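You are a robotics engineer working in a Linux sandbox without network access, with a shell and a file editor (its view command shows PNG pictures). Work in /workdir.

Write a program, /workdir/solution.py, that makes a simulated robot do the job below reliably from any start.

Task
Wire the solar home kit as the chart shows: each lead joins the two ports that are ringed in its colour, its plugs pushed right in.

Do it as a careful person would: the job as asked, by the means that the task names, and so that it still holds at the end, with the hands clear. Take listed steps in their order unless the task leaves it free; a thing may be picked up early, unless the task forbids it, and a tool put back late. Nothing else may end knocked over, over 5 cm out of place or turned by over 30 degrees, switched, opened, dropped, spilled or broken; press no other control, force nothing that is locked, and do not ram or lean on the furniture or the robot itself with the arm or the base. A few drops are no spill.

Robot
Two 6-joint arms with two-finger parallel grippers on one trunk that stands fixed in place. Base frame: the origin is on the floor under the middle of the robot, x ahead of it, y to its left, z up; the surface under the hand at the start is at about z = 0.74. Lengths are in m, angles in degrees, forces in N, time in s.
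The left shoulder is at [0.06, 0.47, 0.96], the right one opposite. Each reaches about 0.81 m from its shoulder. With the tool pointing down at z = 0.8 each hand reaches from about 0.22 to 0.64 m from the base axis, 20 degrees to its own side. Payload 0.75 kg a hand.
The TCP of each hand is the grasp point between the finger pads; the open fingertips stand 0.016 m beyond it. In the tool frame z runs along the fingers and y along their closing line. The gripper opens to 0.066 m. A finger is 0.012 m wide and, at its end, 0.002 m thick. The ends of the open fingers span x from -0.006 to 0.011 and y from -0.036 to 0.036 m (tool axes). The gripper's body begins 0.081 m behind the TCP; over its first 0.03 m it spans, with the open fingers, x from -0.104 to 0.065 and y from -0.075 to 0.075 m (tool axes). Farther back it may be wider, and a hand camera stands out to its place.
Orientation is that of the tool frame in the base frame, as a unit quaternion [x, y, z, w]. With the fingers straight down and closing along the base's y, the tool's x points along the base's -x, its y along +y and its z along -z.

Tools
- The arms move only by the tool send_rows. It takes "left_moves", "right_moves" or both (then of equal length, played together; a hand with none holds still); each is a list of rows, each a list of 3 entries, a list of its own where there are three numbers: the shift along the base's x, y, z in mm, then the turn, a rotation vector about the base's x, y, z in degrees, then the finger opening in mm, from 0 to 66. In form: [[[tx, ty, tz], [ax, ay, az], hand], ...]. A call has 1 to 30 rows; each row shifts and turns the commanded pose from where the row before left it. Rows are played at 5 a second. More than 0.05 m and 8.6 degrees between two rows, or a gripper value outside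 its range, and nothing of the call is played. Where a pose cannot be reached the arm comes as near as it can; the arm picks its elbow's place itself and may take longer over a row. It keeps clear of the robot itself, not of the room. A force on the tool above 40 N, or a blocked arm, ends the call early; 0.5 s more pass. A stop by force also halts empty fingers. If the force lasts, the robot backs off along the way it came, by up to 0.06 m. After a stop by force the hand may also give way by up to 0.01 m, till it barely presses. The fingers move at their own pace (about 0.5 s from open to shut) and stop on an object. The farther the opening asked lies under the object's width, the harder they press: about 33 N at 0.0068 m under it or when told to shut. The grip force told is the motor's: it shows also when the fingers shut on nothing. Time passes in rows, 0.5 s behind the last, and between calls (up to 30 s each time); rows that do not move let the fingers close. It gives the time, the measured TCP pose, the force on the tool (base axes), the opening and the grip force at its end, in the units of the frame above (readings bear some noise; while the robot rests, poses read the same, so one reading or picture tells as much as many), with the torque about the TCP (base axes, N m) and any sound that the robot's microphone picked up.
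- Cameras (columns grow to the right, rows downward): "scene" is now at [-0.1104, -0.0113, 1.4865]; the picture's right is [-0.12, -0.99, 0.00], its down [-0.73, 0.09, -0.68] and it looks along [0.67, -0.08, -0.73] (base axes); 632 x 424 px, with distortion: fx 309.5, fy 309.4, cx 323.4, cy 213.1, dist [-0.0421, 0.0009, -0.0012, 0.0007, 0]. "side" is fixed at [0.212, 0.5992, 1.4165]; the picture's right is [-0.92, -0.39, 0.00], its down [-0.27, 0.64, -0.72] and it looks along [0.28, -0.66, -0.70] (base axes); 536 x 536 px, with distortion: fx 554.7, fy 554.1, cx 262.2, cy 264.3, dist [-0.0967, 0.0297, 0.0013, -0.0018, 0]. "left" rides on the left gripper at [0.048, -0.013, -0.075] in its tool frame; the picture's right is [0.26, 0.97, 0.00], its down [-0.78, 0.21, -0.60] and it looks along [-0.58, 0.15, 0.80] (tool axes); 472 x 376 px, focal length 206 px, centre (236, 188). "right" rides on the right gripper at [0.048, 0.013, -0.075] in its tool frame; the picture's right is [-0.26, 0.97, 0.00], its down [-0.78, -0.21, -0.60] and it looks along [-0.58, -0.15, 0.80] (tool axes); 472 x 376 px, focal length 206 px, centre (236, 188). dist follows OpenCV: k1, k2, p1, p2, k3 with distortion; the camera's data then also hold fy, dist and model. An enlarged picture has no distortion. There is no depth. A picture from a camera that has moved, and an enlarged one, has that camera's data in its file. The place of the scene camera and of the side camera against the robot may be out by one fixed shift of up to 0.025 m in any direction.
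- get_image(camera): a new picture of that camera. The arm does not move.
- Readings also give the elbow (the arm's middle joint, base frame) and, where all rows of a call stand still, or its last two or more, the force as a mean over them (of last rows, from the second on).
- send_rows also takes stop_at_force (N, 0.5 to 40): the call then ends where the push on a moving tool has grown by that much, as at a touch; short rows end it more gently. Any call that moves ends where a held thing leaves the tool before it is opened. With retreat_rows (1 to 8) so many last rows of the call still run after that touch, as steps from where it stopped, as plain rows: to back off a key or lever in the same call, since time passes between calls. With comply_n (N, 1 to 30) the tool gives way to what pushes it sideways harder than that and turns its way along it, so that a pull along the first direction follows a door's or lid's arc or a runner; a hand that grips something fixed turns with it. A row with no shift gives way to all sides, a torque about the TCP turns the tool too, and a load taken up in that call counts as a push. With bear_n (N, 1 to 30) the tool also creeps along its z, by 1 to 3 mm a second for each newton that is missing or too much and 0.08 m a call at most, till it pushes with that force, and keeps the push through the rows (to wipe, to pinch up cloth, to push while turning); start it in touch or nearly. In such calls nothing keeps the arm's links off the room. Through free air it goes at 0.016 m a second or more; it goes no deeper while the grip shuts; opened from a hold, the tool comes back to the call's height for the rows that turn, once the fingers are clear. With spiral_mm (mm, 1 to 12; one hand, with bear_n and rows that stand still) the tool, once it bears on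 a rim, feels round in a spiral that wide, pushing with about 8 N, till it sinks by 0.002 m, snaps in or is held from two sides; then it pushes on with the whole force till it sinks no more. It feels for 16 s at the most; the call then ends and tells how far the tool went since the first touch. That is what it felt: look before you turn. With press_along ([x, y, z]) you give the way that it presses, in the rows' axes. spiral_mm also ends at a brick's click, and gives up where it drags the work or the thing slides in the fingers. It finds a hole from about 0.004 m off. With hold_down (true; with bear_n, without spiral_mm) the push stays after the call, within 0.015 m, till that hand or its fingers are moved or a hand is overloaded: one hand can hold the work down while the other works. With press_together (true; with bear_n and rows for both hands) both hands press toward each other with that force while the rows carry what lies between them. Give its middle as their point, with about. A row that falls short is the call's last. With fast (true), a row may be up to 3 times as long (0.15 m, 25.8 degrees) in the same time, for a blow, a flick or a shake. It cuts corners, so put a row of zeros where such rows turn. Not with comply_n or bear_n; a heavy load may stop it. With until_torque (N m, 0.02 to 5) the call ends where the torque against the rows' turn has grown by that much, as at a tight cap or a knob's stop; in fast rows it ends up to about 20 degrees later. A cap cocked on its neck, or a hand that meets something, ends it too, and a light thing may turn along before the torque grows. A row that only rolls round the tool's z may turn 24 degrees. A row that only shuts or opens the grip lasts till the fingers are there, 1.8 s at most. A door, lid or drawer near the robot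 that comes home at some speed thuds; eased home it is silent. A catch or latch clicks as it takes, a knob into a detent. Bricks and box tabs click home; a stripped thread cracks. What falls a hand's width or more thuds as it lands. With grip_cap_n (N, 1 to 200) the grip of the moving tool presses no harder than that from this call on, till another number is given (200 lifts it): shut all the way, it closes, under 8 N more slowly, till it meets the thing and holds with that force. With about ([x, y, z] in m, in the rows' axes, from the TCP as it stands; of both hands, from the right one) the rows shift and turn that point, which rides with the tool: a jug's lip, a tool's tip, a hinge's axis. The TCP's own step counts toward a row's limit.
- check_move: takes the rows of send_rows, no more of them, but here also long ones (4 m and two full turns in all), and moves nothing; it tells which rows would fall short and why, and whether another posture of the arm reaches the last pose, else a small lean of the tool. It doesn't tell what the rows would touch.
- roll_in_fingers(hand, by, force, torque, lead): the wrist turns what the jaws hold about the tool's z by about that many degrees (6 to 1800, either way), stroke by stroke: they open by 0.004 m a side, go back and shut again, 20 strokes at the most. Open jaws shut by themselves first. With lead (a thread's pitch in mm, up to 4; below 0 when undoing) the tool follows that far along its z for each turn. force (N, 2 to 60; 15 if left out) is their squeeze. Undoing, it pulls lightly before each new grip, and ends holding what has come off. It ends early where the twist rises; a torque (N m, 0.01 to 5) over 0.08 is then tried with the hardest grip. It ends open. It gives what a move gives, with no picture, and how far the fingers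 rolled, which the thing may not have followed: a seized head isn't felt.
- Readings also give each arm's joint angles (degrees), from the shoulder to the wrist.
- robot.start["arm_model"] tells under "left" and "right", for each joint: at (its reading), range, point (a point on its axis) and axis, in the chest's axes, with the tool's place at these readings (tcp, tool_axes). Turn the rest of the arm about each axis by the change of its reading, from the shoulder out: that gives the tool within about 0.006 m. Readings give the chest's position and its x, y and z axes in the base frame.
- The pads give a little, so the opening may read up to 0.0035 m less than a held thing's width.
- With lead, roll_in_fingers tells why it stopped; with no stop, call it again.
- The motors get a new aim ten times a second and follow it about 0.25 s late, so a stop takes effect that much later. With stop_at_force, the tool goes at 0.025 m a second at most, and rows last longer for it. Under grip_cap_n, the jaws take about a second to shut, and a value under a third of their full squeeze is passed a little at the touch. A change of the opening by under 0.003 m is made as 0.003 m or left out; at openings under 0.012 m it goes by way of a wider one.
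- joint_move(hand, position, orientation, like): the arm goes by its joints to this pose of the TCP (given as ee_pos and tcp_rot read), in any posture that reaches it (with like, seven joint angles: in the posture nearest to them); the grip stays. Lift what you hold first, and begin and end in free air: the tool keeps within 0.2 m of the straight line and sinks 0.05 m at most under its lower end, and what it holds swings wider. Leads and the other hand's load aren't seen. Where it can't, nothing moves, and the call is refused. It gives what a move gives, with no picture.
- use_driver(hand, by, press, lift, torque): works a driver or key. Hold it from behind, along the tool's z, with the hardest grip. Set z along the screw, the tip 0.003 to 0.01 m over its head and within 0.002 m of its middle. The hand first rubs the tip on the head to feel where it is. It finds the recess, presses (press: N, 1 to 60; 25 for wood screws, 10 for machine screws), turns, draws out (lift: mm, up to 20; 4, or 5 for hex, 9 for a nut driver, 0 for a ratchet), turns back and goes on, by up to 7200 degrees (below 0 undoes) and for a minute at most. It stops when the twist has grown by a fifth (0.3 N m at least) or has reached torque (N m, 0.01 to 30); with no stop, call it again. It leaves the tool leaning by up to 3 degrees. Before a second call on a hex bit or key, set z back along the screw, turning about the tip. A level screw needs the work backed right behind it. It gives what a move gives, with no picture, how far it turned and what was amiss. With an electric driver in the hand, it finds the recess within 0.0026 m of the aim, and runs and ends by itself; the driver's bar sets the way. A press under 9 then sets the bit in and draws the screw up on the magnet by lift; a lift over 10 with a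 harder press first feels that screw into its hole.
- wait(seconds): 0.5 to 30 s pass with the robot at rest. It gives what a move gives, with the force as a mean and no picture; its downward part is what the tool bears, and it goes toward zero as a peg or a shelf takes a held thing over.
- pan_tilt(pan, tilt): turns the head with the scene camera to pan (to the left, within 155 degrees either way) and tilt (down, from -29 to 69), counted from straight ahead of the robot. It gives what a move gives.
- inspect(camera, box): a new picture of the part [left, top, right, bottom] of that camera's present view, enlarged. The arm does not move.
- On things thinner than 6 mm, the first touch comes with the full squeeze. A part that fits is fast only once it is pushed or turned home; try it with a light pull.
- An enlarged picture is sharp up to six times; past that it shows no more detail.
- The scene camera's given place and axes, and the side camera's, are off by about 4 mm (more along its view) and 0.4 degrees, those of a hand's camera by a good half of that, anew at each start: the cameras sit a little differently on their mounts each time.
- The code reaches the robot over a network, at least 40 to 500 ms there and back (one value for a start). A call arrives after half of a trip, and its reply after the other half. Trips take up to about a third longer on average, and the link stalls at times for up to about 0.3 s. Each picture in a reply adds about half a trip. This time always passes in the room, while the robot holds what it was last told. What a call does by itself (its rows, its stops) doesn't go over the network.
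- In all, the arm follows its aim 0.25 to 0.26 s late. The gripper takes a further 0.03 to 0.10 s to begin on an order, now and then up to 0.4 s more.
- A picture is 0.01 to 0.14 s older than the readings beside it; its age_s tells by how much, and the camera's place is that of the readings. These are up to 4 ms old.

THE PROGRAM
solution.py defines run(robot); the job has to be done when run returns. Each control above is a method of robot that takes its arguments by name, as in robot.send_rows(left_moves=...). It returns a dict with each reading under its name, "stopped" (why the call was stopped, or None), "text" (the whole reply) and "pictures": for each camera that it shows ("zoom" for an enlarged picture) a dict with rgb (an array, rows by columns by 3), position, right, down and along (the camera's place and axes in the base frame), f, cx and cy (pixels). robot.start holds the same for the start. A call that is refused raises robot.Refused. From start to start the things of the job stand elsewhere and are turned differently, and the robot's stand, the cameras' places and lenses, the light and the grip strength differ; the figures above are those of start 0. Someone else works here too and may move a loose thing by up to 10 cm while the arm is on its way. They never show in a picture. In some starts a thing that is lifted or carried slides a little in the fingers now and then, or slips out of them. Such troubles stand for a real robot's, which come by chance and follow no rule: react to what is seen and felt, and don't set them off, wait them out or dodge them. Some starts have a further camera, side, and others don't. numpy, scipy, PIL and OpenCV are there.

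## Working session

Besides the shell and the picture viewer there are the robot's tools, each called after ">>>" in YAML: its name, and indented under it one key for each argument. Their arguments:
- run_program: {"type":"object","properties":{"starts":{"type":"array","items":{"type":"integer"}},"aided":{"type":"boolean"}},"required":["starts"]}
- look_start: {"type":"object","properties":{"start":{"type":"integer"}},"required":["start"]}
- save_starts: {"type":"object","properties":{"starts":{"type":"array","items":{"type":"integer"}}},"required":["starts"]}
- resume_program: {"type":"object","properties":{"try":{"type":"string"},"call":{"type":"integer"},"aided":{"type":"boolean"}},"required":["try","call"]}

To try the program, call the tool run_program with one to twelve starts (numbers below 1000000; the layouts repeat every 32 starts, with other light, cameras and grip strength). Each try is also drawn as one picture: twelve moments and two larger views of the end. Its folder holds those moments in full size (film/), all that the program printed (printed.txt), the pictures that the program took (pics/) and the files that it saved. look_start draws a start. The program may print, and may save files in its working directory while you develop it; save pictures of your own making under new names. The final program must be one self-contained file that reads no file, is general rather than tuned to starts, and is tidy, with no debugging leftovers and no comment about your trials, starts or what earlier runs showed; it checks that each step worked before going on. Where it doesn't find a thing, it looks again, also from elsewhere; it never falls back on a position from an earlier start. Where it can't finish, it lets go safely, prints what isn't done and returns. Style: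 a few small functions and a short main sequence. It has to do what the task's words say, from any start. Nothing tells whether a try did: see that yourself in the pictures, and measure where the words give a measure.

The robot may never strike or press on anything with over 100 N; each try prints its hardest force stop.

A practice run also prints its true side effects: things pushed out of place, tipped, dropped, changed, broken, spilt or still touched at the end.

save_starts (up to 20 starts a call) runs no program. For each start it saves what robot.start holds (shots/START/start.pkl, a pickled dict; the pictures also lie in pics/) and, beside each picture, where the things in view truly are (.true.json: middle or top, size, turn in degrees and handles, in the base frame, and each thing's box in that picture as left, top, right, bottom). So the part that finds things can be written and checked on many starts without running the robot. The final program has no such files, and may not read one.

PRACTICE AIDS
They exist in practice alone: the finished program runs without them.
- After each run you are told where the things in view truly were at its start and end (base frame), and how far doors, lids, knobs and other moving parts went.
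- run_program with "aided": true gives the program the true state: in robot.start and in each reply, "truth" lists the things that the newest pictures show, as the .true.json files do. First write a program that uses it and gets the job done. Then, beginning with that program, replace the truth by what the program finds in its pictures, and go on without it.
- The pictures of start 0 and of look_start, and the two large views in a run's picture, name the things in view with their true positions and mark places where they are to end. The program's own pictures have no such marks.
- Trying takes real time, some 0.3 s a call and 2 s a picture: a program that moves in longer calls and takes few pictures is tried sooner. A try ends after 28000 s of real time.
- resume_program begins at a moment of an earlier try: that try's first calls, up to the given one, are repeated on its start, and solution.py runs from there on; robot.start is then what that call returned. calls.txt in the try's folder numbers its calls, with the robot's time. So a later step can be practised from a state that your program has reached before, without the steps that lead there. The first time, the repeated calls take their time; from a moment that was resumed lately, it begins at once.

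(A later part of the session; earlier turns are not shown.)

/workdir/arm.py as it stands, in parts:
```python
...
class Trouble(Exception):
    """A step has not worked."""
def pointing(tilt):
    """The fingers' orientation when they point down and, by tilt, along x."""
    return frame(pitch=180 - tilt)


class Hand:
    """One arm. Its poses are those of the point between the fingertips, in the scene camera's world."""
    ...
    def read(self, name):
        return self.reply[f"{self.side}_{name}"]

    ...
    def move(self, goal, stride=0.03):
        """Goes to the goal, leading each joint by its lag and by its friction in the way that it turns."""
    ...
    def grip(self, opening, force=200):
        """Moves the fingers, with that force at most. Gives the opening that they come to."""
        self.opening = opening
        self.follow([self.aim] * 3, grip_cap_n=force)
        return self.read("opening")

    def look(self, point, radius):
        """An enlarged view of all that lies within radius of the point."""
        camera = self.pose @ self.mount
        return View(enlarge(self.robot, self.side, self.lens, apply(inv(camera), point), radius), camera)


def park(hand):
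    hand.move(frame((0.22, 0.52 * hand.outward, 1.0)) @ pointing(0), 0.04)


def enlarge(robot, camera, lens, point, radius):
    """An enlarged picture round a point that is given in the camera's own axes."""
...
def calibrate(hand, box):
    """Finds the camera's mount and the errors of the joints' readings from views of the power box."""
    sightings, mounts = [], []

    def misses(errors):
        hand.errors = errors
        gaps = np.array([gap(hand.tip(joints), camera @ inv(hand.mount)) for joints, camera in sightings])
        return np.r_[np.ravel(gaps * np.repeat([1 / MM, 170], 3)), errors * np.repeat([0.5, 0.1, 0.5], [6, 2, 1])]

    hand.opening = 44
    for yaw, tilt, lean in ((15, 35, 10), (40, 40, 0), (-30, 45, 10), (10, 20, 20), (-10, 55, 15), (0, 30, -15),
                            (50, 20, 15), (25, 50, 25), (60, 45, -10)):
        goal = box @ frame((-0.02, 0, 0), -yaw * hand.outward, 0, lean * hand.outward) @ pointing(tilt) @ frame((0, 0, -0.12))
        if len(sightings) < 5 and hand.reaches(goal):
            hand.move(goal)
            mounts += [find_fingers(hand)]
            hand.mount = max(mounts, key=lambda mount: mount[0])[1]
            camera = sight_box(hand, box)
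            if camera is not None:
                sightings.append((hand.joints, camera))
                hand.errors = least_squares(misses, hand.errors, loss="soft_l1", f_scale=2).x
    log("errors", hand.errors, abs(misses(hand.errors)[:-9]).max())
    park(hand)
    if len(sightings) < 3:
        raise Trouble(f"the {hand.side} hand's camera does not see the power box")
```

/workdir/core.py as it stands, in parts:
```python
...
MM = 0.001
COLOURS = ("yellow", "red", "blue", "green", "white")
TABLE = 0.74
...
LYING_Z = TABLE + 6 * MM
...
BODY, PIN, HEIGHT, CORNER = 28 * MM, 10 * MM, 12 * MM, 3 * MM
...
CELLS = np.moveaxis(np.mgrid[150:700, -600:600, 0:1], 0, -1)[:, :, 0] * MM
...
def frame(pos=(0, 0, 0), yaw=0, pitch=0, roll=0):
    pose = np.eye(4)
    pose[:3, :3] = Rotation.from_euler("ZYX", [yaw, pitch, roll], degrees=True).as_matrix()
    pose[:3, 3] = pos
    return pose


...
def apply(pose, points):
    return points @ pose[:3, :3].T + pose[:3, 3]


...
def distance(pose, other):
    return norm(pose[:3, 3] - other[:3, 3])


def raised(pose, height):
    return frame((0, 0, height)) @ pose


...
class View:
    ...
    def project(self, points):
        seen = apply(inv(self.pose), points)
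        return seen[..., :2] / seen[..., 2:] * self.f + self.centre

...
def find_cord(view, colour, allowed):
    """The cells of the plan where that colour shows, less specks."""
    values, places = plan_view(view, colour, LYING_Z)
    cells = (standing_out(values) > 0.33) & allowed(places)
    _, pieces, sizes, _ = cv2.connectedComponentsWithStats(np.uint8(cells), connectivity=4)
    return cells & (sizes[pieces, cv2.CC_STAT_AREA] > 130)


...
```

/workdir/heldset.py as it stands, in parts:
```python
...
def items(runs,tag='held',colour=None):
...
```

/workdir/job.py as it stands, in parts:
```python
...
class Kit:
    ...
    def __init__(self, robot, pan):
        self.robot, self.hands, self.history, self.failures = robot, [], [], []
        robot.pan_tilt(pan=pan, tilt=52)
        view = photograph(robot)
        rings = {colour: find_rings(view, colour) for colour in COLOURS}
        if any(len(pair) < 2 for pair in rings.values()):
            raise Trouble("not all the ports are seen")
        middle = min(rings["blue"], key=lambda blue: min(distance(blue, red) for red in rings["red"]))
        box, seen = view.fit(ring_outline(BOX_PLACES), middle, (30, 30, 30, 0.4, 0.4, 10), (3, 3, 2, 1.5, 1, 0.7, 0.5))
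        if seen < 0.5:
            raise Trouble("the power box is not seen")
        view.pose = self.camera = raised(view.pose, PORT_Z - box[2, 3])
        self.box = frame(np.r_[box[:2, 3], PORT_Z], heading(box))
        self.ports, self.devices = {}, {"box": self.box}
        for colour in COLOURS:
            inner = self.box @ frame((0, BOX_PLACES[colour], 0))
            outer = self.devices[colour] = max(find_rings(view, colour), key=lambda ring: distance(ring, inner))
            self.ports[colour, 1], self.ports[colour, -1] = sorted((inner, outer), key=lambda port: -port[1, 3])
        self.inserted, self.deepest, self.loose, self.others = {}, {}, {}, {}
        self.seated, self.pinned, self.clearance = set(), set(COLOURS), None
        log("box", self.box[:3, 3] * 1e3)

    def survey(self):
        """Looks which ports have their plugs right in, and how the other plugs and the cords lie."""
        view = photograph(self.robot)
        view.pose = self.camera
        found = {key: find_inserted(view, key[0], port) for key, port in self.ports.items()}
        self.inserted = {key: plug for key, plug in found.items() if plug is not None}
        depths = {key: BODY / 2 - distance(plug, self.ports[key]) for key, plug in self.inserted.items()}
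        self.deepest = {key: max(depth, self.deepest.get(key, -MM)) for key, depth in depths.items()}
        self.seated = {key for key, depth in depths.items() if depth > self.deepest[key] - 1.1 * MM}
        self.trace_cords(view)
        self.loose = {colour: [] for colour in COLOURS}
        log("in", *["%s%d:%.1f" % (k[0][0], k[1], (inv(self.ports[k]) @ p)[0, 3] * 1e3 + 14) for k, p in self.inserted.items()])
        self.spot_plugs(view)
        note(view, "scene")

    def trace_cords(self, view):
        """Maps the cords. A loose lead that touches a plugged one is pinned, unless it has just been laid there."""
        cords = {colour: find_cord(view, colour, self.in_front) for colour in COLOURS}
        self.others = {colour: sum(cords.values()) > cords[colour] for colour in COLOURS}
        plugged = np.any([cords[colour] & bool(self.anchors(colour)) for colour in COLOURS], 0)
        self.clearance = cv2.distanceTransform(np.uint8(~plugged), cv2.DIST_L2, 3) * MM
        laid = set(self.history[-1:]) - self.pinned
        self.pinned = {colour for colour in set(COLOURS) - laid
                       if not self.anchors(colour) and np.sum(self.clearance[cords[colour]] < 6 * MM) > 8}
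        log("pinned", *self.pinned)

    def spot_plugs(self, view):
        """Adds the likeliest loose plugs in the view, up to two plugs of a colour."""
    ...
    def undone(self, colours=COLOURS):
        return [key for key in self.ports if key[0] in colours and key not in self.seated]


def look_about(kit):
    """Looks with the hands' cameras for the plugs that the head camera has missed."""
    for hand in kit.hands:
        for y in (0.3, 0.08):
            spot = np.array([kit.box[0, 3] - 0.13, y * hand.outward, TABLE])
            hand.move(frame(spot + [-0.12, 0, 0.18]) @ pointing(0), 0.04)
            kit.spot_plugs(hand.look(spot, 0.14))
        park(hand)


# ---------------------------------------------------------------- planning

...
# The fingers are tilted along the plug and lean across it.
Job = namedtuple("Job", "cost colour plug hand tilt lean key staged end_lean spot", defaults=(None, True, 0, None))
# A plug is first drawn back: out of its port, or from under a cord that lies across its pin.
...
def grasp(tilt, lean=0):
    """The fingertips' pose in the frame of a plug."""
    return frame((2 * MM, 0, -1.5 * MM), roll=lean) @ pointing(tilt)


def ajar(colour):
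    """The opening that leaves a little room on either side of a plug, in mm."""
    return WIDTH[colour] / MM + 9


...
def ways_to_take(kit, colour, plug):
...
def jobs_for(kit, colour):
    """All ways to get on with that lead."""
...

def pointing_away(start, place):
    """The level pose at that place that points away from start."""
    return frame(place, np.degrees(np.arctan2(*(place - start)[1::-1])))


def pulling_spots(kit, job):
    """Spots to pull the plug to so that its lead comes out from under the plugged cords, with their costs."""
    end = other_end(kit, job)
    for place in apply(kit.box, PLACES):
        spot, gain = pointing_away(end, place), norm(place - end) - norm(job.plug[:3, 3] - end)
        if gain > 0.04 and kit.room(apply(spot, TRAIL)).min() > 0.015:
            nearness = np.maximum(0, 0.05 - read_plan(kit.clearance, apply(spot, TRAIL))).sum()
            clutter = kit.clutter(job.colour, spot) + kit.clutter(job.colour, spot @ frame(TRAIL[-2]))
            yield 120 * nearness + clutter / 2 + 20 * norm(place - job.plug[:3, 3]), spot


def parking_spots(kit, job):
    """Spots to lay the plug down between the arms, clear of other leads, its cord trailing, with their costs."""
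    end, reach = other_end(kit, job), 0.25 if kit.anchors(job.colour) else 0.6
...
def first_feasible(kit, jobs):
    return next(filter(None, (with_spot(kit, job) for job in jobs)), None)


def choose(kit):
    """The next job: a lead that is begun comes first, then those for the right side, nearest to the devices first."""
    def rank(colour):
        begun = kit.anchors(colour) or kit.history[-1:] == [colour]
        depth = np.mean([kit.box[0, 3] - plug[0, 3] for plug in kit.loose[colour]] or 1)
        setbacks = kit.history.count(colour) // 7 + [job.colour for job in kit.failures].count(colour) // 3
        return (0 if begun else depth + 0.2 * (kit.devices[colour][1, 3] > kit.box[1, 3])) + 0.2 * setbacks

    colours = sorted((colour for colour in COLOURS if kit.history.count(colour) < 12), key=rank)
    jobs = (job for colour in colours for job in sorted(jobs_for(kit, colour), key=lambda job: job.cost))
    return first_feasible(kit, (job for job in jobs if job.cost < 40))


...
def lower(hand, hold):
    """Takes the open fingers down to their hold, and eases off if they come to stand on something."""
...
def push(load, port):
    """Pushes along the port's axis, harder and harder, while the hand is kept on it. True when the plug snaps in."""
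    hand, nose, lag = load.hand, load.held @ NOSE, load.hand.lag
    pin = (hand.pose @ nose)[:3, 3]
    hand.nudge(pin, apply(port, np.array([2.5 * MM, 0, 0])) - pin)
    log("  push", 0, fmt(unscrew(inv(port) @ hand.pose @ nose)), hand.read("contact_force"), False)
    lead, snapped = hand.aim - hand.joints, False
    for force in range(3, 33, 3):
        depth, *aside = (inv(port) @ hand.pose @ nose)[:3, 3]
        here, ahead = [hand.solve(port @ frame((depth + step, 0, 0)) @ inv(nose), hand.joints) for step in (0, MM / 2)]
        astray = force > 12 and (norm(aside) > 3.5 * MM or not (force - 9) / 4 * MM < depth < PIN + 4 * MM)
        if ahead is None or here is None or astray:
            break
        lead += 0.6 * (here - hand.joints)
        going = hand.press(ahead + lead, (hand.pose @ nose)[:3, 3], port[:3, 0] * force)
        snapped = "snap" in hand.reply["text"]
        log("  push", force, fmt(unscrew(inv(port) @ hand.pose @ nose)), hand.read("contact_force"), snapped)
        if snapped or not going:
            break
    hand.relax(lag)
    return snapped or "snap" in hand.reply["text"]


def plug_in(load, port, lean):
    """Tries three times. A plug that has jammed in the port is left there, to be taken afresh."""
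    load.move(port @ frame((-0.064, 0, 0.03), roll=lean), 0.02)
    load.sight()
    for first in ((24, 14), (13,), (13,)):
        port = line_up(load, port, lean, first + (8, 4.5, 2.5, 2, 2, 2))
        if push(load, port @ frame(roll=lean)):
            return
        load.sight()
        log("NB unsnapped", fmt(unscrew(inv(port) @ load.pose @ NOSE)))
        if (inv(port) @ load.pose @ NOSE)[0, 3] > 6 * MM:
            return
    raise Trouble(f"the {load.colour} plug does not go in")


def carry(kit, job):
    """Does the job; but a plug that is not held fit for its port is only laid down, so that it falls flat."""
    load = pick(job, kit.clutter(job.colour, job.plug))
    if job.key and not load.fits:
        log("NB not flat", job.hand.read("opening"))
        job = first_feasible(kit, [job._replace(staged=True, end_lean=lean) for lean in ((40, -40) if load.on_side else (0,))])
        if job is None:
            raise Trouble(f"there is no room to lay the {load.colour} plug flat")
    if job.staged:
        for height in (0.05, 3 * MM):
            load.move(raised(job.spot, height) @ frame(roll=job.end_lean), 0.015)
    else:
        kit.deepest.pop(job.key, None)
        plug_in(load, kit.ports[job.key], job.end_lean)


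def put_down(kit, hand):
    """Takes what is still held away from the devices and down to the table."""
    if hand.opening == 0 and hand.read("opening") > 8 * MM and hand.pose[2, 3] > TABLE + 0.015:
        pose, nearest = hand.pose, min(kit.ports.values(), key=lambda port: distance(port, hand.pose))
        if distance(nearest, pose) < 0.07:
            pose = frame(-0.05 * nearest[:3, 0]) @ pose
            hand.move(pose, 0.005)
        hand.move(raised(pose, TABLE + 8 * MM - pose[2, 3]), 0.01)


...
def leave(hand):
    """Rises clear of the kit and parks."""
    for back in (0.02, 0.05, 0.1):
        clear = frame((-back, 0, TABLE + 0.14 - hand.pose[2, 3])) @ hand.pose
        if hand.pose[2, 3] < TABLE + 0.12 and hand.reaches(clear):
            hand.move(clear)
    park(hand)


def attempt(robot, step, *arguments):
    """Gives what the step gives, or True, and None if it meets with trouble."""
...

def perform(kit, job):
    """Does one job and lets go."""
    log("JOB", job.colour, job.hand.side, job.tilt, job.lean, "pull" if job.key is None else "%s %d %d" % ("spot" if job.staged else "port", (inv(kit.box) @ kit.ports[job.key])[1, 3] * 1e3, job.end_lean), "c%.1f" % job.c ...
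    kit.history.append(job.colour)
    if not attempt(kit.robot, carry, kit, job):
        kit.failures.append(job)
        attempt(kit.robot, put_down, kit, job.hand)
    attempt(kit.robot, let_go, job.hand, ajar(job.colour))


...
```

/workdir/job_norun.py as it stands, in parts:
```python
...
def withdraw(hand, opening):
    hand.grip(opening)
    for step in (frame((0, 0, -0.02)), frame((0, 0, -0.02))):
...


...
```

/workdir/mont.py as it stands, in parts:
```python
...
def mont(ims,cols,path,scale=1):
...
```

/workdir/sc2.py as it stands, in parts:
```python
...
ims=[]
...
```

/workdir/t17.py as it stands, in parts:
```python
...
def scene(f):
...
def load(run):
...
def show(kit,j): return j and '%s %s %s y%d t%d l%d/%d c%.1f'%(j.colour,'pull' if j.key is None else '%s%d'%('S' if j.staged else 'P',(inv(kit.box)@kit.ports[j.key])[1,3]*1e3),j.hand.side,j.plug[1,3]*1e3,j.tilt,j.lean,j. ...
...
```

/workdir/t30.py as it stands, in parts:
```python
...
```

```bash
cd /workdir && grep -c "w-\?1:-1\.[0-9]" runs/03[567]*/dev.txt | grep -v ":0"; grep "^in " runs/036_start110/dev.txt | head -4;  python3 - <<'E'
def sub(f,a,b):
    s=open(f).read(); assert s.count(a)==1,(f,a,s.count(a)); open(f,'w').write(s.replace(a,b))
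sub('job.py','''        astray = force > 12 and (norm(aside) > 3.5 * MM or not (force - 9) / 4 * MM < depth < PIN + 4 * MM)
        if ahead is None or here is None or astray:
            break
''','''        stuck, astray = force > 12 and depth < (force - 9) / 4 * MM, force > 3 and norm(aside) > 3 * MM
        if ahead is None or here is None or stuck or astray or depth > PIN + 4 * MM:
            break
''')
sub('job.py','''    """Tries three times. A plug that has jammed in the port is left there, to be taken afresh."""''',
'''    """True when the plug has snapped in. One that has jammed in the port is left there, to be taken afresh."""''')
sub('job.py','''    for first in ((24, 14), (13,), (13,)):''','''    for first in ((24, 14), (13,), (13,), (13,)):''')
sub('job.py','''        if push(load, port @ frame(roll=lean)):
            return
''','''        if push(load, port @ frame(roll=lean)):
            return True
''')
sub('job.py','''[0, 3] > 6 * MM:
            return
''','''[0, 3] > 6 * MM:
            return False
''')
sub('job.py','''        kit.deepest.pop(job.key, None)
        plug_in(load, kit.ports[job.key], job.end_lean)
''','''        kit.home_depth[job.key] = np.inf
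        if plug_in(load, kit.ports[job.key], job.end_lean):
            kit.home_depth[job.key] = -MM
''')
sub('job.py','''        self.inserted, self.deepest, self.loose, self.others = {}, {}, {}, {}
''','''        self.inserted, self.loose, self.others = {}, {}, {}
        self.home_depth = dict.fromkeys(self.ports, np.inf)
''')
sub('job.py','''        """Looks which ports have their plugs right in, and how the other plugs and the cords lie."""''',
'''        """Looks how plugs and cords lie. A plug is seated if it has snapped in and is as deep as it has been since."""''')
sub('job.py','''        self.deepest = {key: max(depth, self.deepest.get(key, -MM)) for key, depth in depths.items()}
        self.seated = {key for key, depth in depths.items() if depth > self.deepest[key] - 1.1 * MM}
''','''        self.home_depth.update({key: max(depth, self.home_depth[key]) for key, depth in depths.items()})
        self.seated = {key for key, depth in depths.items() if depth > self.home_depth[key] - 1.1 * MM}
''')
E
grep -n deepest *.py | grep -v "_v[12]\|solution\|fallback"; cat t17.py
```

```text
runs/035_start84/dev.txt:14
runs/037_start123/dev.txt:1
in w-1:0.2
in w1:0.5 w-1:0.2
in w1:0.5 w-1:0.2
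in b-1:0.7 w1:0.5 w-1:0.2
# offline planning check on saved surveys: t17.py RUN idx...
import pickle,types,time,sys,glob
import job,arm
from job import *
job.log=arm.log=print; job.note=lambda *a,**k:None
np.set_printoptions(precision=0,suppress=True)
def scene(f):
    d=pickle.load(open(f,'rb'))
    if d['rgb'].ndim<3: d['rgb']=cv2.imdecode(d['rgb'],1)
    return View(d,d['pose'])
def load(run):
    fs=sorted(glob.glob('runs/%s/n/*scene.pkl'%run)); s=int(run.split('start')[1])%32
    job.photograph=lambda r:scene(fs[0])
    robot=types.SimpleNamespace(start=pickle.load(open(f'shots/{s}/start.pkl','rb')),pan_tilt=lambda **k:0)
    kit=Kit(robot,0); kit.hands=[Hand(robot,x) for x in('left','right')]
    return kit,fs
def show(kit,j): return j and '%s %s %s y%d t%d l%d/%d c%.1f'%(j.colour,'pull' if j.key is None else '%s%d'%('S' if j.staged else 'P',(inv(kit.box)@kit.ports[j.key])[1,3]*1e3),j.hand.side,j.plug[1,3]*1e3,j.tilt,j.lean,j.end_lean,j.cost)
if __name__=='__main__':
    kit,fs=load(sys.argv[1])
    for i in map(int,sys.argv[2:]):
        job.photograph=lambda r:scene(fs[i]); kit.survey(); t=time.time(); j=choose(kit); print('>>',i,show(kit,j),'%.1fs'%(time.time()-t))
```

```bash
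cd /workdir && python3 - <<'E'
def sub(f,a,b):
    s=open(f).read(); assert s.count(a)==1,(f,a,s.count(a)); open(f,'w').write(s.replace(a,b))
sub('job.py','''        cords = {colour: find_cord(view, colour, self.in_front) for colour in COLOURS}
''','''        cords = self.cords = {colour: find_cord(view, colour, self.in_front) for colour in COLOURS}
''')
sub('job.py','''self.inserted, self.loose, self.others = {}, {}, {}''','''self.inserted, self.loose, self.cords, self.others = {}, {}, {}, {}''')
s=open('job.py').read()
a=s.index('def look_about(kit):'); b=s.index('# ---------------------------------------------------------------- planning')
s=s[:a]+'''def look_about(kit, hand):
    """Looks with the hand's camera for the plugs that the head camera has missed."""
    for y in (0.3, 0.08):
        spot = np.array([kit.box[0, 3] - 0.13, y * hand.outward, TABLE])
        hand.move(frame(spot + [-0.12, 0, 0.18]) @ pointing(0), 0.04)
        kit.spot_plugs(hand.look(spot, 0.14))


'''+s[b:]
open('job.py','w').write(s)
sub('job.py','''Job = namedtuple("Job", "cost colour plug hand tilt lean key staged end_lean spot", defaults=(None, True, 0, None))''',
'''Job = namedtuple("Job", "cost colour plug hand tilt lean key staged end_lean spot by_cord",
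                 defaults=(None, True, 0, None, False))''')
sub('job.py','''def pointing_away(start, place):
    """The level pose at that place that points away from start."""
    return frame(place, np.degrees(np.arctan2(*(place - start)[1::-1])))
''','''def pointing_away(start, place):
    """The level pose at that place that points away from start."""
    return frame(place, np.degrees(np.arctan2(*(place - start)[1::-1])))


def tugs_for(kit, colour):
    """Ways to take a lead by its cord, to draw into the open a plug that is not found or cannot be taken."""
    cord, anchors = CELLS[kit.cords[colour]] + [0, 0, LYING_Z], kit.anchors(colour)
    wanted, start = (kit.loose[colour] + [kit.box])[0], (anchors + kit.loose[colour] + [kit.box])[0]
    for point, key in product(cord[::50], kit.undone([colour])[:1]):
        piece = cord[norm(cord - point, axis=1) < 0.015]
        middle = piece.mean(0)
        _, spreads, (along, _, _) = np.linalg.svd(piece - middle, full_matrices=False)
        if spreads[1] < spreads[0] / 4 and all(norm(middle - port[:3, 3]) > 0.12 for port in anchors):
            pose = pointing_away(middle - along * (along @ (middle - start[:3, 3])), middle)
            for take in ways_to_take(kit, colour, pose):
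                yield take._replace(cost=take.cost + abs(take.lean) + 50 * distance(pose, wanted), key=key, by_cord=True)
''')
sub('job.py','''def choose(kit):''','''def choose(kit, offers):''')
sub('job.py','''sorted(jobs_for(kit, colour), key''','''sorted(offers(kit, colour), key''')
sub('job.py','''def put_down(kit, hand):''','''def tug(kit, job):
    """Takes a lead by its cord, so lightly that a snagged cord slips, and draws it to the job's spot."""
    hand, hold = job.hand, grasp(job.tilt, job.lean)
    hand.opening = ajar(job.colour)
    for height in (0.1, 0.02):
        hand.move(raised(job.plug, height) @ hold)
    lower(hand, raised(job.plug, -3.5 * MM) @ hold)
    if not MM < hand.grip(0, 7) < 6 * MM:
        raise Trouble(f"the fingers have not closed on the {job.colour} cord alone")
    log("  cord", hand.read("opening"), hand.pose[2, 3])
    for pose in (raised(job.plug, 0.03), raised(job.spot, 0.03), job.spot):
        hand.move(pose @ hold, 0.015)


def put_down(kit, hand):''')
s=open('job.py').read()
a=s.index('def perform(kit, job):')
s=s[:a]+'''def withdraw(hand):
    return any(attempt(hand.robot, leave, hand) for _ in range(4))


def get_ready(kit, hand):
    calibrated = any(attempt(kit.robot, calibrate, hand, kit.box) for _ in range(2))
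    return withdraw(hand) and calibrated


def next_job(kit):
    """From a fresh look. If that gives no job the hands' cameras look too, and at last a cord is tugged."""
    kit.survey()
    job = choose(kit, jobs_for)
    if job or not kit.undone():
        return job
    for hand in kit.hands:
        attempt(kit.robot, look_about, kit, hand)
        withdraw(hand)
    return choose(kit, jobs_for) or choose(kit, tugs_for)


def perform(kit, job):
    """Does one job and lets go. True if the hand gets clear of the kit."""
    log("JOB", job.colour, job.hand.side, job.tilt, job.lean, "tug" if job.by_cord else "pull" if job.key is None else "%s %d %d" % ("spot" if job.staged else "port", (inv(kit.box) @ kit.ports[job.key])[1, 3] * 1e3, job.end_lean), "c%.1f" % job.cost)
    kit.history.append(job.colour)
    if not attempt(kit.robot, tug if job.by_cord else carry, kit, job):
        kit.failures.append(job)
        attempt(kit.robot, put_down, kit, job.hand)
    attempt(kit.robot, let_go, job.hand, ajar(job.colour))
    return withdraw(job.hand)


def run(robot):
    hands = [Hand(robot, side) for side in ("left", "right")]
    for hand in hands:
        withdraw(hand)
    kit = next(filter(None, (attempt(robot, Kit, robot, pan) for pan in (0, 12, -12, 0))), None)
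    if kit is None:
        print("Not done: the ports were not found, so no lead is plugged in.")
        return
    kit.hands = [hand for hand in hands if get_ready(kit, hand)]
    while (job := next_job(kit)) and len(kit.failures) <= 20:
        if not perform(kit, job):
            print(f"Not done: the {job.hand.side} hand does not get clear of the kit.")
            break
    for colour, side in kit.undone():
        print(f"Not done: the {'left' if side > 0 else 'right'} {colour} port has no plug right in.")
'''
open('job.py','w').write(s)
sub('arm.py','''    park(hand)
    if len(sightings) < 3:''','''    if len(sightings) < 3:''')
sub('arm.py','''def park(hand):
    hand.move(frame((0.22, 0.52 * hand.outward, 1.0)) @ pointing(0), 0.04)


''','')
sub('job.py','''            hand.move(clear)
    park(hand)
''','''            hand.move(clear)
    hand.move(frame((0.22, 0.52 * hand.outward, 1.0)) @ pointing(0), 0.04)
''')
sub('t17.py','j=choose(kit)','j=choose(kit,jobs_for)')
sub('t17.py',"    return kit,fs","    kit.home_depth=dict.fromkeys(kit.ports,-MM)\n    return kit,fs")
E
cat t32.py; cat > t39.py <<'E'
from t17 import *
from mont import mont
job.log=arm.log=lambda *a:None
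ims=[]
for a in sys.argv[1:]:
    run,i,c=a.split(':'); kit,fs=load(run); v=scene(fs[int(i)]); job.photograph=lambda r:v; kit.survey()
    t=time.time(); j=first_feasible(kit,sorted(tugs_for(kit,c),key=lambda j:j.cost)); print(a,show(kit,j),time.time()-t)
    im=v.rgb[...,::-1].copy(); P=lambda p:tuple(v.project(p).astype(int).tolist())
    if j:
        for p,col in((j.plug,(255,0,255)),(j.spot,(255,255,0))):
            cv2.circle(im,P(p[:3,3]),10,col,2); cv2.arrowedLine(im,P(p[:3,3]),P(apply(p,np.array([.03,0,0]))),col,2)
    x,y=P(kit.box[:3,3]); ims.append(im[max(0,y-70):y+390,max(0,x-800):x+560])
mont(ims,2,'v/a.png',.7)
E
python3 t39.py 036_start120:17:red 036_start120:13:red 036_start120:14:yellow 036_start113:1:white
```

```text
# draw planned job on saved surveys: t32.py scale cols RUN:idx,...
from t17 import *
from mont import mont
job.log=arm.log=lambda *a:None
def one(a):
    run,idx=a.split(':'); kit,fs=load(run); ims=[]
    for i in map(int,idx.split(',')):
        v=scene(fs[i]); job.photograph=lambda r:v; kit.pinned=set(COLOURS); kit.survey(); t=time.time(); j=choose(kit); print(run,i,sorted(c[0] for c in kit.pinned),show(kit,j),'%.1fs'%(time.time()-t),flush=True)
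        im=cv2.imread(fs[i][:-3]+'jpg')
        P=lambda p:tuple(v.project(p).astype(int).tolist())
        for p in (CELLS+[0,0,LYING_Z])[kit.clearance==0][::7]: cv2.circle(im,P(p),1,(0,0,0),-1)
        if j:
            cv2.circle(im,P(j.plug[:3,3]),22,(255,0,255),3)
            if j.staged: cv2.arrowedLine(im,P(apply(j.spot,TRAIL[-1] if not j.key else TRAIL[4])),P(j.spot[:3,3]),(255,0,255),2,tipLength=.05)
            else: cv2.line(im,P(j.plug[:3,3]),P(kit.ports[j.key][:3,3]),(255,255,0),2)
        x,y=v.project(kit.box[:3,3]).astype(int); im=np.pad(im,((200,200),(400,400),(0,0)))[y+150:y+590,x+400-780:x+400+560].copy()
        cv2.putText(im,'%s %d %s'%(run[-2:],i,show(kit,j)),(5,30),0,1,(255,0,255),2); ims.append(im)
    return ims
from multiprocessing import Pool
with Pool(4) as p: ims=sum(p.map(one,sys.argv[3:]),[])
mont(ims,int(sys.argv[2]),'v/a.png',float(sys.argv[1]))
036_start120:17:red red S155 left y308 t0 l0/0 c6.8 3.8066725730895996
036_start120:13:red red S155 left y197 t20 l0/0 c4.1 7.887644529342651
036_start120:14:yellow yellow S275 left y-23 t20 l0/0 c4.2 8.970431327819824
036_start113:1:white white S-66 left y47 t20 l0/0 c1.9 10.9640212059021
```

View /workdir/v/a.png

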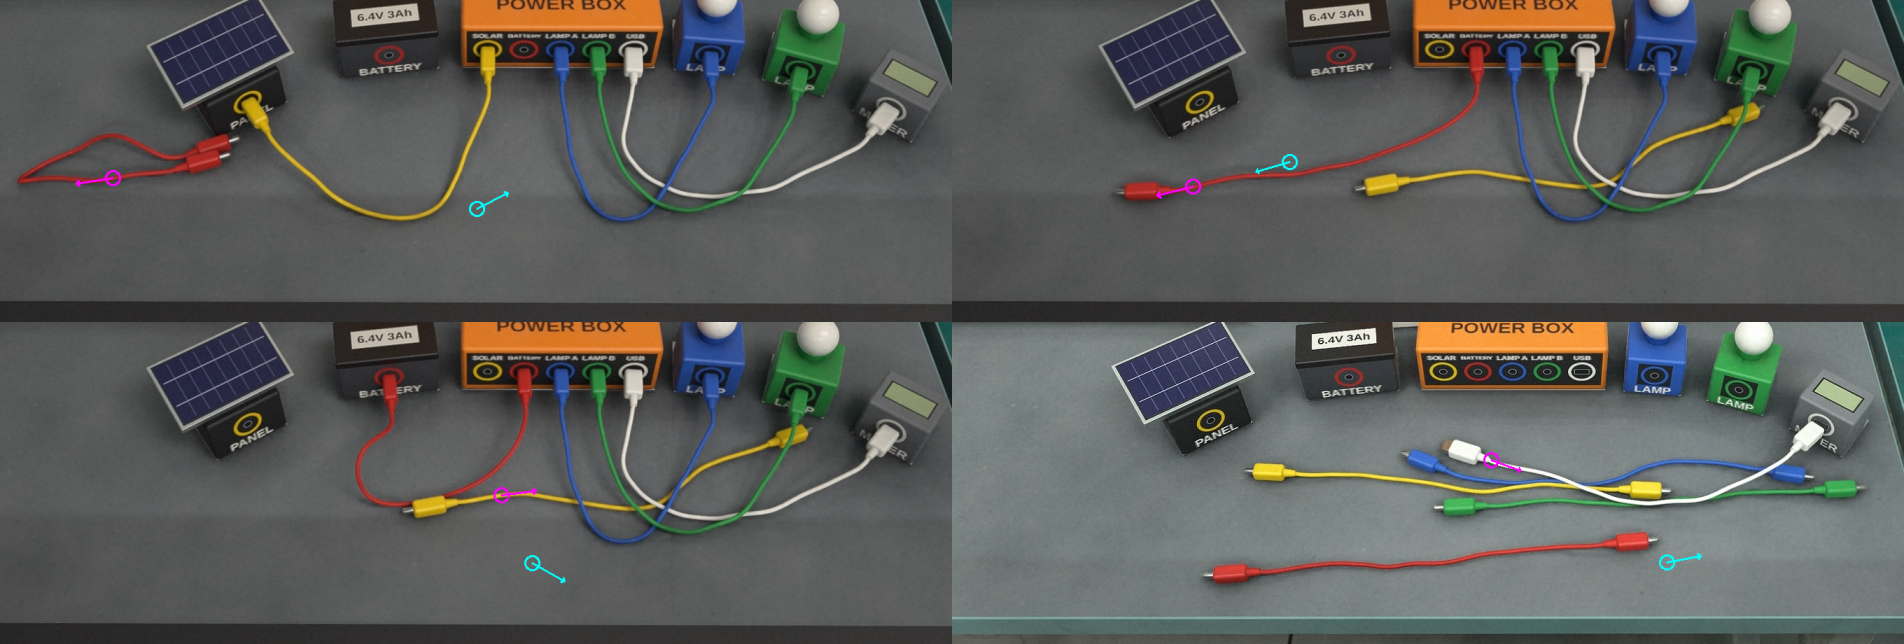

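```bash
cd /workdir && sed -i 's/if not MM < hand.grip(0, 7) < 6 \* MM:/if not MM < hand.grip(0, 7) < 8 * MM:/' job.py && cat > exp.py <<'E'
_next=next_job
def next_job(kit):
    n=len(kit.history)
    if n<3:
        kit.survey()
        return first_feasible(kit,sorted(tugs_for(kit,("red","white","green")[n]),key=lambda j:j.cost))
    return _next(kit)
E
./build.sh arm.py job.py exp.py
```

```text
(no output)
```

>>> run_program:
  starts: [128,129,130,132]

```text
start 128: the program ran to its end; ended at 1116 s after 897 calls; force stops 0; side effects: none; picture: runs/038_start128/film.png
truly, at the start (base frame, m): yellow test lead middle [0.37, 0.114, 0.743]; yellow plug middle [0.358, 0.284, 0.746], turned 4.0 degrees; yellow plug middle [0.382, -0.056, 0.746], turned -176.0 degrees; red test lead middle [0.289, 0.067, 0.743]; red plug middle [0.287, 0.237, 0.746], turned 0.0 degrees; red plug middle [0.289, -0.104, 0.746], turned -180.0 degrees; blue test lead middle [0.396, 0.022, 0.743]; blue plug middle [0.404, 0.193, 0.746], turned -3.0 degrees; blue plug middle [0.387, -0.148, 0.746], turned 177.0 degrees; green test lead middle [0.347, -0.092, 0.743]; green plug middle [0.346, 0.079, 0.746], turned 0.0 degrees; green plug middle [0.347, -0.263, 0.746], turned -180.0 degrees; white test lead middle [0.451, 0.032, 0.743]; white plug middle [0.45, 0.202, 0.746], turned 0.0 degrees; white plug middle [0.451, -0.139, 0.746], turned -180.0 degrees; wiring chart middle [0.667, -0.051, 0.904], turned -94.0 degrees
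truly, at the end (base frame, m): yellow test lead middle [0.411, 0.139, 0.763]; yellow plug middle [0.43, 0.284, 0.771], turned -55.0 degrees; yellow plug middle [0.487, 0.083, 0.772], turned -88.0 degrees; red test lead middle [0.393, 0.106, 0.762]; red plug middle [0.481, 0.171, 0.771], turned -82.0 degrees; red plug middle [0.488, 0.051, 0.772], turned -90.0 degrees; blue test lead middle [0.407, -0.023, 0.759]; blue plug middle [0.488, 0.018, 0.772], turned -90.0 degrees; blue plug middle [0.483, -0.116, 0.772], turned -96.0 degrees; green test lead middle [0.396, -0.091, 0.758]; green plug middle [0.488, -0.015, 0.772], turned 113.0 degrees; green plug middle [0.466, -0.19, 0.772], turned 152.0 degrees; white test lead middle [0.383, -0.132, 0.758]; white plug middle [0.488, -0.049, 0.772], turned -90.0 degrees; white plug middle [0.425, -0.256, 0.772], turned -128.0 degrees; lantern cell middle [0.302, -0.58, 0.756], turned -90.0 degrees
something keeps the fingers off the plug
something keeps the fingers off the plug
something keeps the fingers off the plug

start 129: the program ran to its end; ended at 1135 s after 792 calls; force stops 0; side effects: none; picture: runs/038_start129/film.png
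truly, at the start (base frame, m): yellow test lead middle [0.386, 0.055, 0.744]; yellow plug middle [0.374, 0.226, 0.746], turned 0.0 degrees; yellow plug middle [0.411, -0.114, 0.746], turned -167.0 degrees; red test lead middle [0.314, 0.026, 0.743]; red plug middle [0.319, 0.197, 0.746], turned -2.0 degrees; red plug middle [0.309, -0.145, 0.746], turned 178.0 degrees; blue test lead middle [0.406, -0.063, 0.743]; blue plug middle [0.406, 0.104, 0.746], turned 11.0 degrees; blue plug middle [0.394, -0.232, 0.746], turned 178.0 degrees; green test lead middle [0.351, -0.07, 0.743]; green plug middle [0.345, 0.1, 0.746], turned 2.0 degrees; green plug middle [0.356, -0.241, 0.746], turned -178.0 degrees; white test lead middle [0.448, 0.055, 0.743]; white plug middle [0.456, 0.225, 0.746], turned -3.0 degrees; white plug middle [0.439, -0.115, 0.746], turned 177.0 degrees; wiring chart middle [0.683, -0.042, 0.904], turned -88.0 degrees
truly, at the end (base frame, m): yellow test lead middle [0.383, 0.162, 0.755]; yellow plug middle [0.43, 0.285, 0.771], turned -56.0 degrees; yellow plug middle [0.488, 0.084, 0.771], turned -90.0 degrees; red test lead middle [0.395, 0.106, 0.756]; red plug middle [0.481, 0.171, 0.772], turned -82.0 degrees; red plug middle [0.488, 0.051, 0.771], turned -90.0 degrees; blue test lead middle [0.407, -0.02, 0.759]; blue plug middle [0.487, 0.019, 0.772], turned -94.0 degrees; blue plug middle [0.483, -0.115, 0.772], turned -99.0 degrees; green test lead middle [0.394, -0.089, 0.757]; green plug middle [0.487, -0.015, 0.773], turned -90.0 degrees; green plug middle [0.466, -0.19, 0.772], turned -110.0 degrees; white test lead middle [0.383, -0.128, 0.758]; white plug middle [0.486, -0.048, 0.773], turned -90.0 degrees; white plug middle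 [0.426, -0.256, 0.772], turned -128.0 degrees; lantern cell middle [0.302, -0.58, 0.756], turned -90.0 degrees
the fingers have not closed on the red cord alone

start 130: the program ran to its end; ended at 1102 s after 887 calls; force stops 0; side effects: none; picture: runs/038_start130/film.png
truly, at the start (base frame, m): yellow test lead middle [0.392, 0.032, 0.743]; yellow plug middle [0.383, 0.202, 0.746], turned 3.0 degrees; yellow plug middle [0.4, -0.139, 0.746], turned -177.0 degrees; red test lead middle [0.307, -0.018, 0.743]; red plug middle [0.326, 0.151, 0.746], turned -7.0 degrees; red plug middle [0.287, -0.188, 0.746], turned 173.0 degrees; blue test lead middle [0.419, -0.09, 0.743]; blue plug middle [0.424, 0.081, 0.746], turned -2.0 degrees; blue plug middle [0.411, -0.261, 0.746], turned 178.0 degrees; green test lead middle [0.348, -0.057, 0.743]; green plug middle [0.358, 0.113, 0.746], turned -4.0 degrees; green plug middle [0.336, -0.227, 0.746], turned 176.0 degrees; white test lead middle [0.454, -0.021, 0.743]; white plug middle [0.456, 0.149, 0.746], turned -1.0 degrees; white plug middle [0.451, -0.192, 0.746], turned 179.0 degrees; wiring chart middle [0.673, -0.092, 0.904], turned -88.0 degrees
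truly, at the end (base frame, m): yellow test lead middle [0.384, 0.111, 0.755]; yellow plug middle [0.43, 0.234, 0.771], turned -55.0 degrees; yellow plug middle [0.488, 0.034, 0.772], turned -90.0 degrees; red test lead middle [0.397, 0.055, 0.762]; red plug middle [0.488, 0.001, 0.772], turned 91.0 degrees; red plug middle [0.481, 0.12, 0.771], turned -82.0 degrees; blue test lead middle [0.396, -0.095, 0.758]; blue plug middle [0.488, -0.033, 0.772], turned -90.0 degrees; blue plug middle [0.483, -0.166, 0.772], turned -96.0 degrees; green test lead middle [0.396, -0.135, 0.756]; green plug middle [0.488, -0.066, 0.772], turned -90.0 degrees; green plug middle [0.465, -0.24, 0.772], turned -110.0 degrees; white test lead middle [0.383, -0.179, 0.758]; white plug middle [0.487, -0.099, 0.772], turned -90.0 degrees; white plug middle [0.425, -0.307, 0.772], turned -128.0 degrees; lantern cell middle [0.301, -0.631, 0.756], turned -90.0 degrees
truly, parts that move: white flat box right front ear turns from 90 (shut) to 0 (open) degrees: -0 at the start, -0 to -0 on the way, -0 at the end
the white plug does not line up with its port
the white plug does not go in

start 132: the program ran to its end; ended at 1297 s after 754 calls; force stops 0; side effects: none; picture: runs/038_start132/film.png
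truly, at the start (base frame, m): yellow test lead middle [0.378, 0.102, 0.743]; yellow plug middle [0.381, 0.272, 0.746], turned -1.0 degrees; yellow plug middle [0.374, -0.069, 0.746], turned 179.0 degrees; red test lead middle [0.323, 0.116, 0.743]; red plug middle [0.315, 0.286, 0.746], turned 3.0 degrees; red plug middle [0.331, -0.055, 0.746], turned -177.0 degrees; blue test lead middle [0.415, -0.055, 0.743]; blue plug middle [0.423, 0.116, 0.746], turned -3.0 degrees; blue plug middle [0.407, -0.225, 0.746], turned 177.0 degrees; green test lead middle [0.356, -0.014, 0.743]; green plug middle [0.359, 0.156, 0.746], turned -1.0 degrees; green plug middle [0.352, -0.185, 0.746], turned 179.0 degrees; white test lead middle [0.455, 0.092, 0.743]; white plug middle [0.453, 0.262, 0.746], turned 1.0 degrees; white plug middle [0.456, -0.079, 0.746], turned -179.0 degrees; wiring chart middle [0.675, 0.005, 0.904], turned -91.0 degrees
truly, at the end (base frame, m): yellow test lead middle [0.384, 0.211, 0.755]; yellow plug middle [0.43, 0.334, 0.771], turned -55.0 degrees; yellow plug middle [0.488, 0.134, 0.772], turned -90.0 degrees; red test lead middle [0.395, 0.155, 0.756]; red plug middle [0.481, 0.221, 0.772], turned -82.0 degrees; red plug middle [0.488, 0.101, 0.772], turned -90.0 degrees; blue test lead middle [0.397, 0.008, 0.758]; blue plug middle [0.488, 0.068, 0.772], turned -90.0 degrees; blue plug middle [0.483, -0.066, 0.772], turned -96.0 degrees; green test lead middle [0.397, -0.032, 0.756]; green plug middle [0.488, 0.035, 0.772], turned -90.0 degrees; green plug middle [0.465, -0.14, 0.771], turned -111.0 degrees; white test lead middle [0.385, -0.077, 0.757]; white plug middle [0.487, 0.001, 0.772], turned -90.0 degrees; white plug middle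 [0.426, -0.207, 0.772], turned -128.0 degrees; lantern cell middle [0.301, -0.531, 0.756], turned -90.0 degrees
```

```bash
cd /workdir && for s in 128 129 130 132; do python3 summ.py runs/038_start$s | grep "==\|TROUBLE\|STOP\|NB\|', '" | cut -c1-380; grep "cord" runs/038_start$s/dev.txt | tr '\n' ' '; grep "^in " runs/038_start$s/dev.txt | tail -1; done; python3 t30.py 'runs/038*'; grep "^in " runs/038_start129/dev.txt | cut -c1-100; python3 sc2.py 0.6 3 038_start128:0,3,-1 038_start129:0,3,-1 038_start130:0,3,-1 038_start132:0,3,-1
```

```text
== runs/038_start128
white right 10 8 port -282 0 c4.7 | plug [1.0, 1.0, 1.0] dn 2 op 0.0154 | piv -4.1 held 0.77 port 0.56 gaps 7 -0.3,0.4 | push ['24:11.1!'] STOP stopped in row 2 (right hand): the arm was blocked; the commanded pose is now the mea
blue right 10 8 port -135 0 c5.1 | plug [1.0, 1.0, 1.0] dn 1 op 0.0119 | piv 1.9 held 0.82 port 0.42 gaps 7 -0.4,-0.5 | push ['30:8.8'] NB unsnapped [8.2 0.6 0.2 0.1 3.  0.6]
blue left 30 0 port 0 0 c4.4 | plug [0.93, 0.99, 0.98] dn 1 op  | piv 0 held 0 port 0 gaps 0  | push [] TROUBLE carry something keeps the fingers off the plug
blue left 20 0 port 0 -8 c7.1 | plug [0.98, 0.97, 0.97] dn 1 op  | piv 0 held 0 port 0 gaps 0  | push [] TROUBLE carry something keeps the fingers off the plug
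blue left 30 0 port 0 0 c10.5 | plug [0.95, 1.0, 0.98] dn 1 op  | piv 0 held 0 port 0 gaps 0  | push [] TROUBLE carry something keeps the fingers off the plug
  cord 0.0051 0.7417408802364795   cord 0.0029 0.7416807398863943   cord 0.0031 0.742014738076789 in y1:0.0 y-1:-0.4 r1:0.1 r-1:0.5 b1:0.6 b-1:0.5 g1:1.0 g-1:1.2 w1:0.4 w-1:0.5
== runs/038_start129
red right 20 0 tug c1.8 | plug [] dn 1 op  | piv 0 held 0 port 0 gaps 0  | push [] TROUBLE tug the fingers have not closed on the red cord alone
white right 10 8 port -283 0 c4.8 | plug [1.0, 1.0, 1.0] dn 2 op 0.0154 | piv -2.0 held 0.79 port 0.51 gaps 14 0.,0.9 | push ['21:3.3', '18:10.6!'] STOP stopped in row 2 (right hand): the arm was blocked; the commanded pose is now the mea NB unsnapped [ 2.6  0.8  0.3  1.6 -3.6 -0.4]
blue right 10 0 port -135 0 c4.7 | plug [0.96, 0.99, 1.0] dn 1 op 0.0119 | piv 0.7 held 0.79 port 0.42 gaps 16 0.3,0.3 | push ['3:1.', '12:1.2', '27:10.!'] NB unsnapped [ 0.4 -3.9 -1.6 -0.4 -1.1  0.3] NB unsnapped [ 0.8  0.9 -0.  -0.2 -1.4  0.6]
TROUBLE tug the fingers have not closed on the red cord alone   cord 0.0028 0.7434641617751768   cord 0.0052 0.7422092341063776 in y1:-0.0 y-1:-0.1 r1:0.3 r-1:0.1 b1:0.5 b-1:0.6 g1:0.8 g-1:0.8 w1:-0.2 w-1:0.4
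== runs/038_start130
white right 10 8 port -283 0 c4.0 | plug [1.0, 1.0, 1.0] dn 1 op 0.0148 | piv -0.5 held 0.77 port 0.55 gaps 8 -1.1,-3.5 | push [] TROUBLE carry the white plug does not line up with its port
white right 20 0 port -66 0 c6.4 | plug [1.0, 1.0, 1.0] dn 2 op 0.0148 | piv 15.8 held 0.72 port 0.35 gaps 22 -0.5,-0.4 | push ['12:1.3', '12:0.6', '12:0.7', '12:1.1'] NB unsnapped [ 0.9 -0.1  0.2 -1.  -0.9  0.3] NB unsnapped [-0.1  0.7 -0.1 -1.5 -1.2  0.5] NB unsnapped [ 0.6  0.5 -0.3  0.3 -1.7 -0.4] NB unsnapped [ 0.3  1.   1.1 -0.1  0.6 -0.5] TROUBLE carry the white plug doe
blue right 10 24 port -135 0 c6.6 | plug [1.0, 1.0, 1.0] dn 1 op 0.0134 | piv -2.8 held 0.79 port 0.57 gaps 5 -0.3,-0.3 | push ['24:14.3'] NB unsnapped [ 7.3  0.3 -0.2  0.2  3.5  0.7]
  cord 0.0028 0.7410120338281746   cord 0.0028 0.7447581189364333   cord 0.0031 0.7424838174505484 in y1:-0.2 y-1:0.2 r1:-0.1 r-1:0.7 b1:0.6 b-1:0.5 g1:0.5 g-1:0.9 w1:0.3 w-1:0.2
== runs/038_start132
white right 10 0 port -282 0 c3.4 | plug [1.0, 1.0, 1.0] dn 1 op 0.0149 | piv -6.8 held 0.75 port 0.5 gaps 13 -0.4,-0.4 | push ['21:5.3', '18:12.2!'] STOP stopped in row 2 (right hand): the arm was blocked; the commanded pose is now the mea NB unsnapped [ 5.2  0.4  0.1 -0.3  1.5 -0.3]
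  cord 0.0032 0.7413380787608387   cord 0.0029 0.7414286075258497   cord 0.0048 0.7411202172403984 in y1:-0.2 y-1:0.3 r1:0.7 r-1:0.3 b1:0.5 b-1:1.4 g1:0.6 g-1:0.4 w1:0.4 w-1:1.1
038_start128 23 rr wr gr gr gr wl wls wr wr bl bls br br bl bl bl yl yl yl bl yl rl rl
       ['20:y1 -2.6 by[bl]']
038_start129 18 rr wl gr gr gr wl wls wr wr bl bls br bl yl yl yl rl rl
038_start130 20 rr wl gl gr gr wl wls wr wr wr wr bl br br br yl yl yl rl rl
038_start132 18 rr wl gr gr gl wl wls wr wr bl bl bl yl yl yl yl rl rl
0 79
in g-1:1.0
in g1:1.2 g-1:0.9
in g1:1.2 g-1:0.9
in g1:1.2 g-1:0.9
in g1:1.2 g-1:0.9 w-1:0.9
in g1:1.0 g-1:0.9 w1:0.0 w-1:0.5
in g1:1.0 g-1:0.9 w1:0.0 w-1:0.5
in g1:1.0 g-1:0.9 w1:0.0 w-1:0.5
in b-1:0.9 g1:0.9 g-1:0.9 w1:-0.1 w-1:0.4
in b1:0.7 b-1:0.8 g1:0.9 g-1:0.8 w1:-0.2 w-1:0.4
in b1:0.5 b-1:0.6 g1:0.9 g-1:0.8 w1:-0.2 w-1:0.4
in y-1:-0.2 b1:0.5 b-1:0.7 g1:0.9 g-1:0.9 w1:-0.2 w-1:0.4
in y1:-0.1 y-1:-0.1 b1:0.5 b-1:0.7 g1:0.8 g-1:0.8 w1:-0.2 w-1:0.3
in y1:-0.1 y-1:-0.1 r1:0.3 b1:0.5 b-1:0.7 g1:0.9 g-1:0.8 w1:-0.2 w-1:0.4
in y1:-0.0 y-1:-0.1 r1:0.3 r-1:0.1 b1:0.5 b-1:0.6 g1:0.8 g-1:0.8 w1:-0.2 w-1:0.4
```

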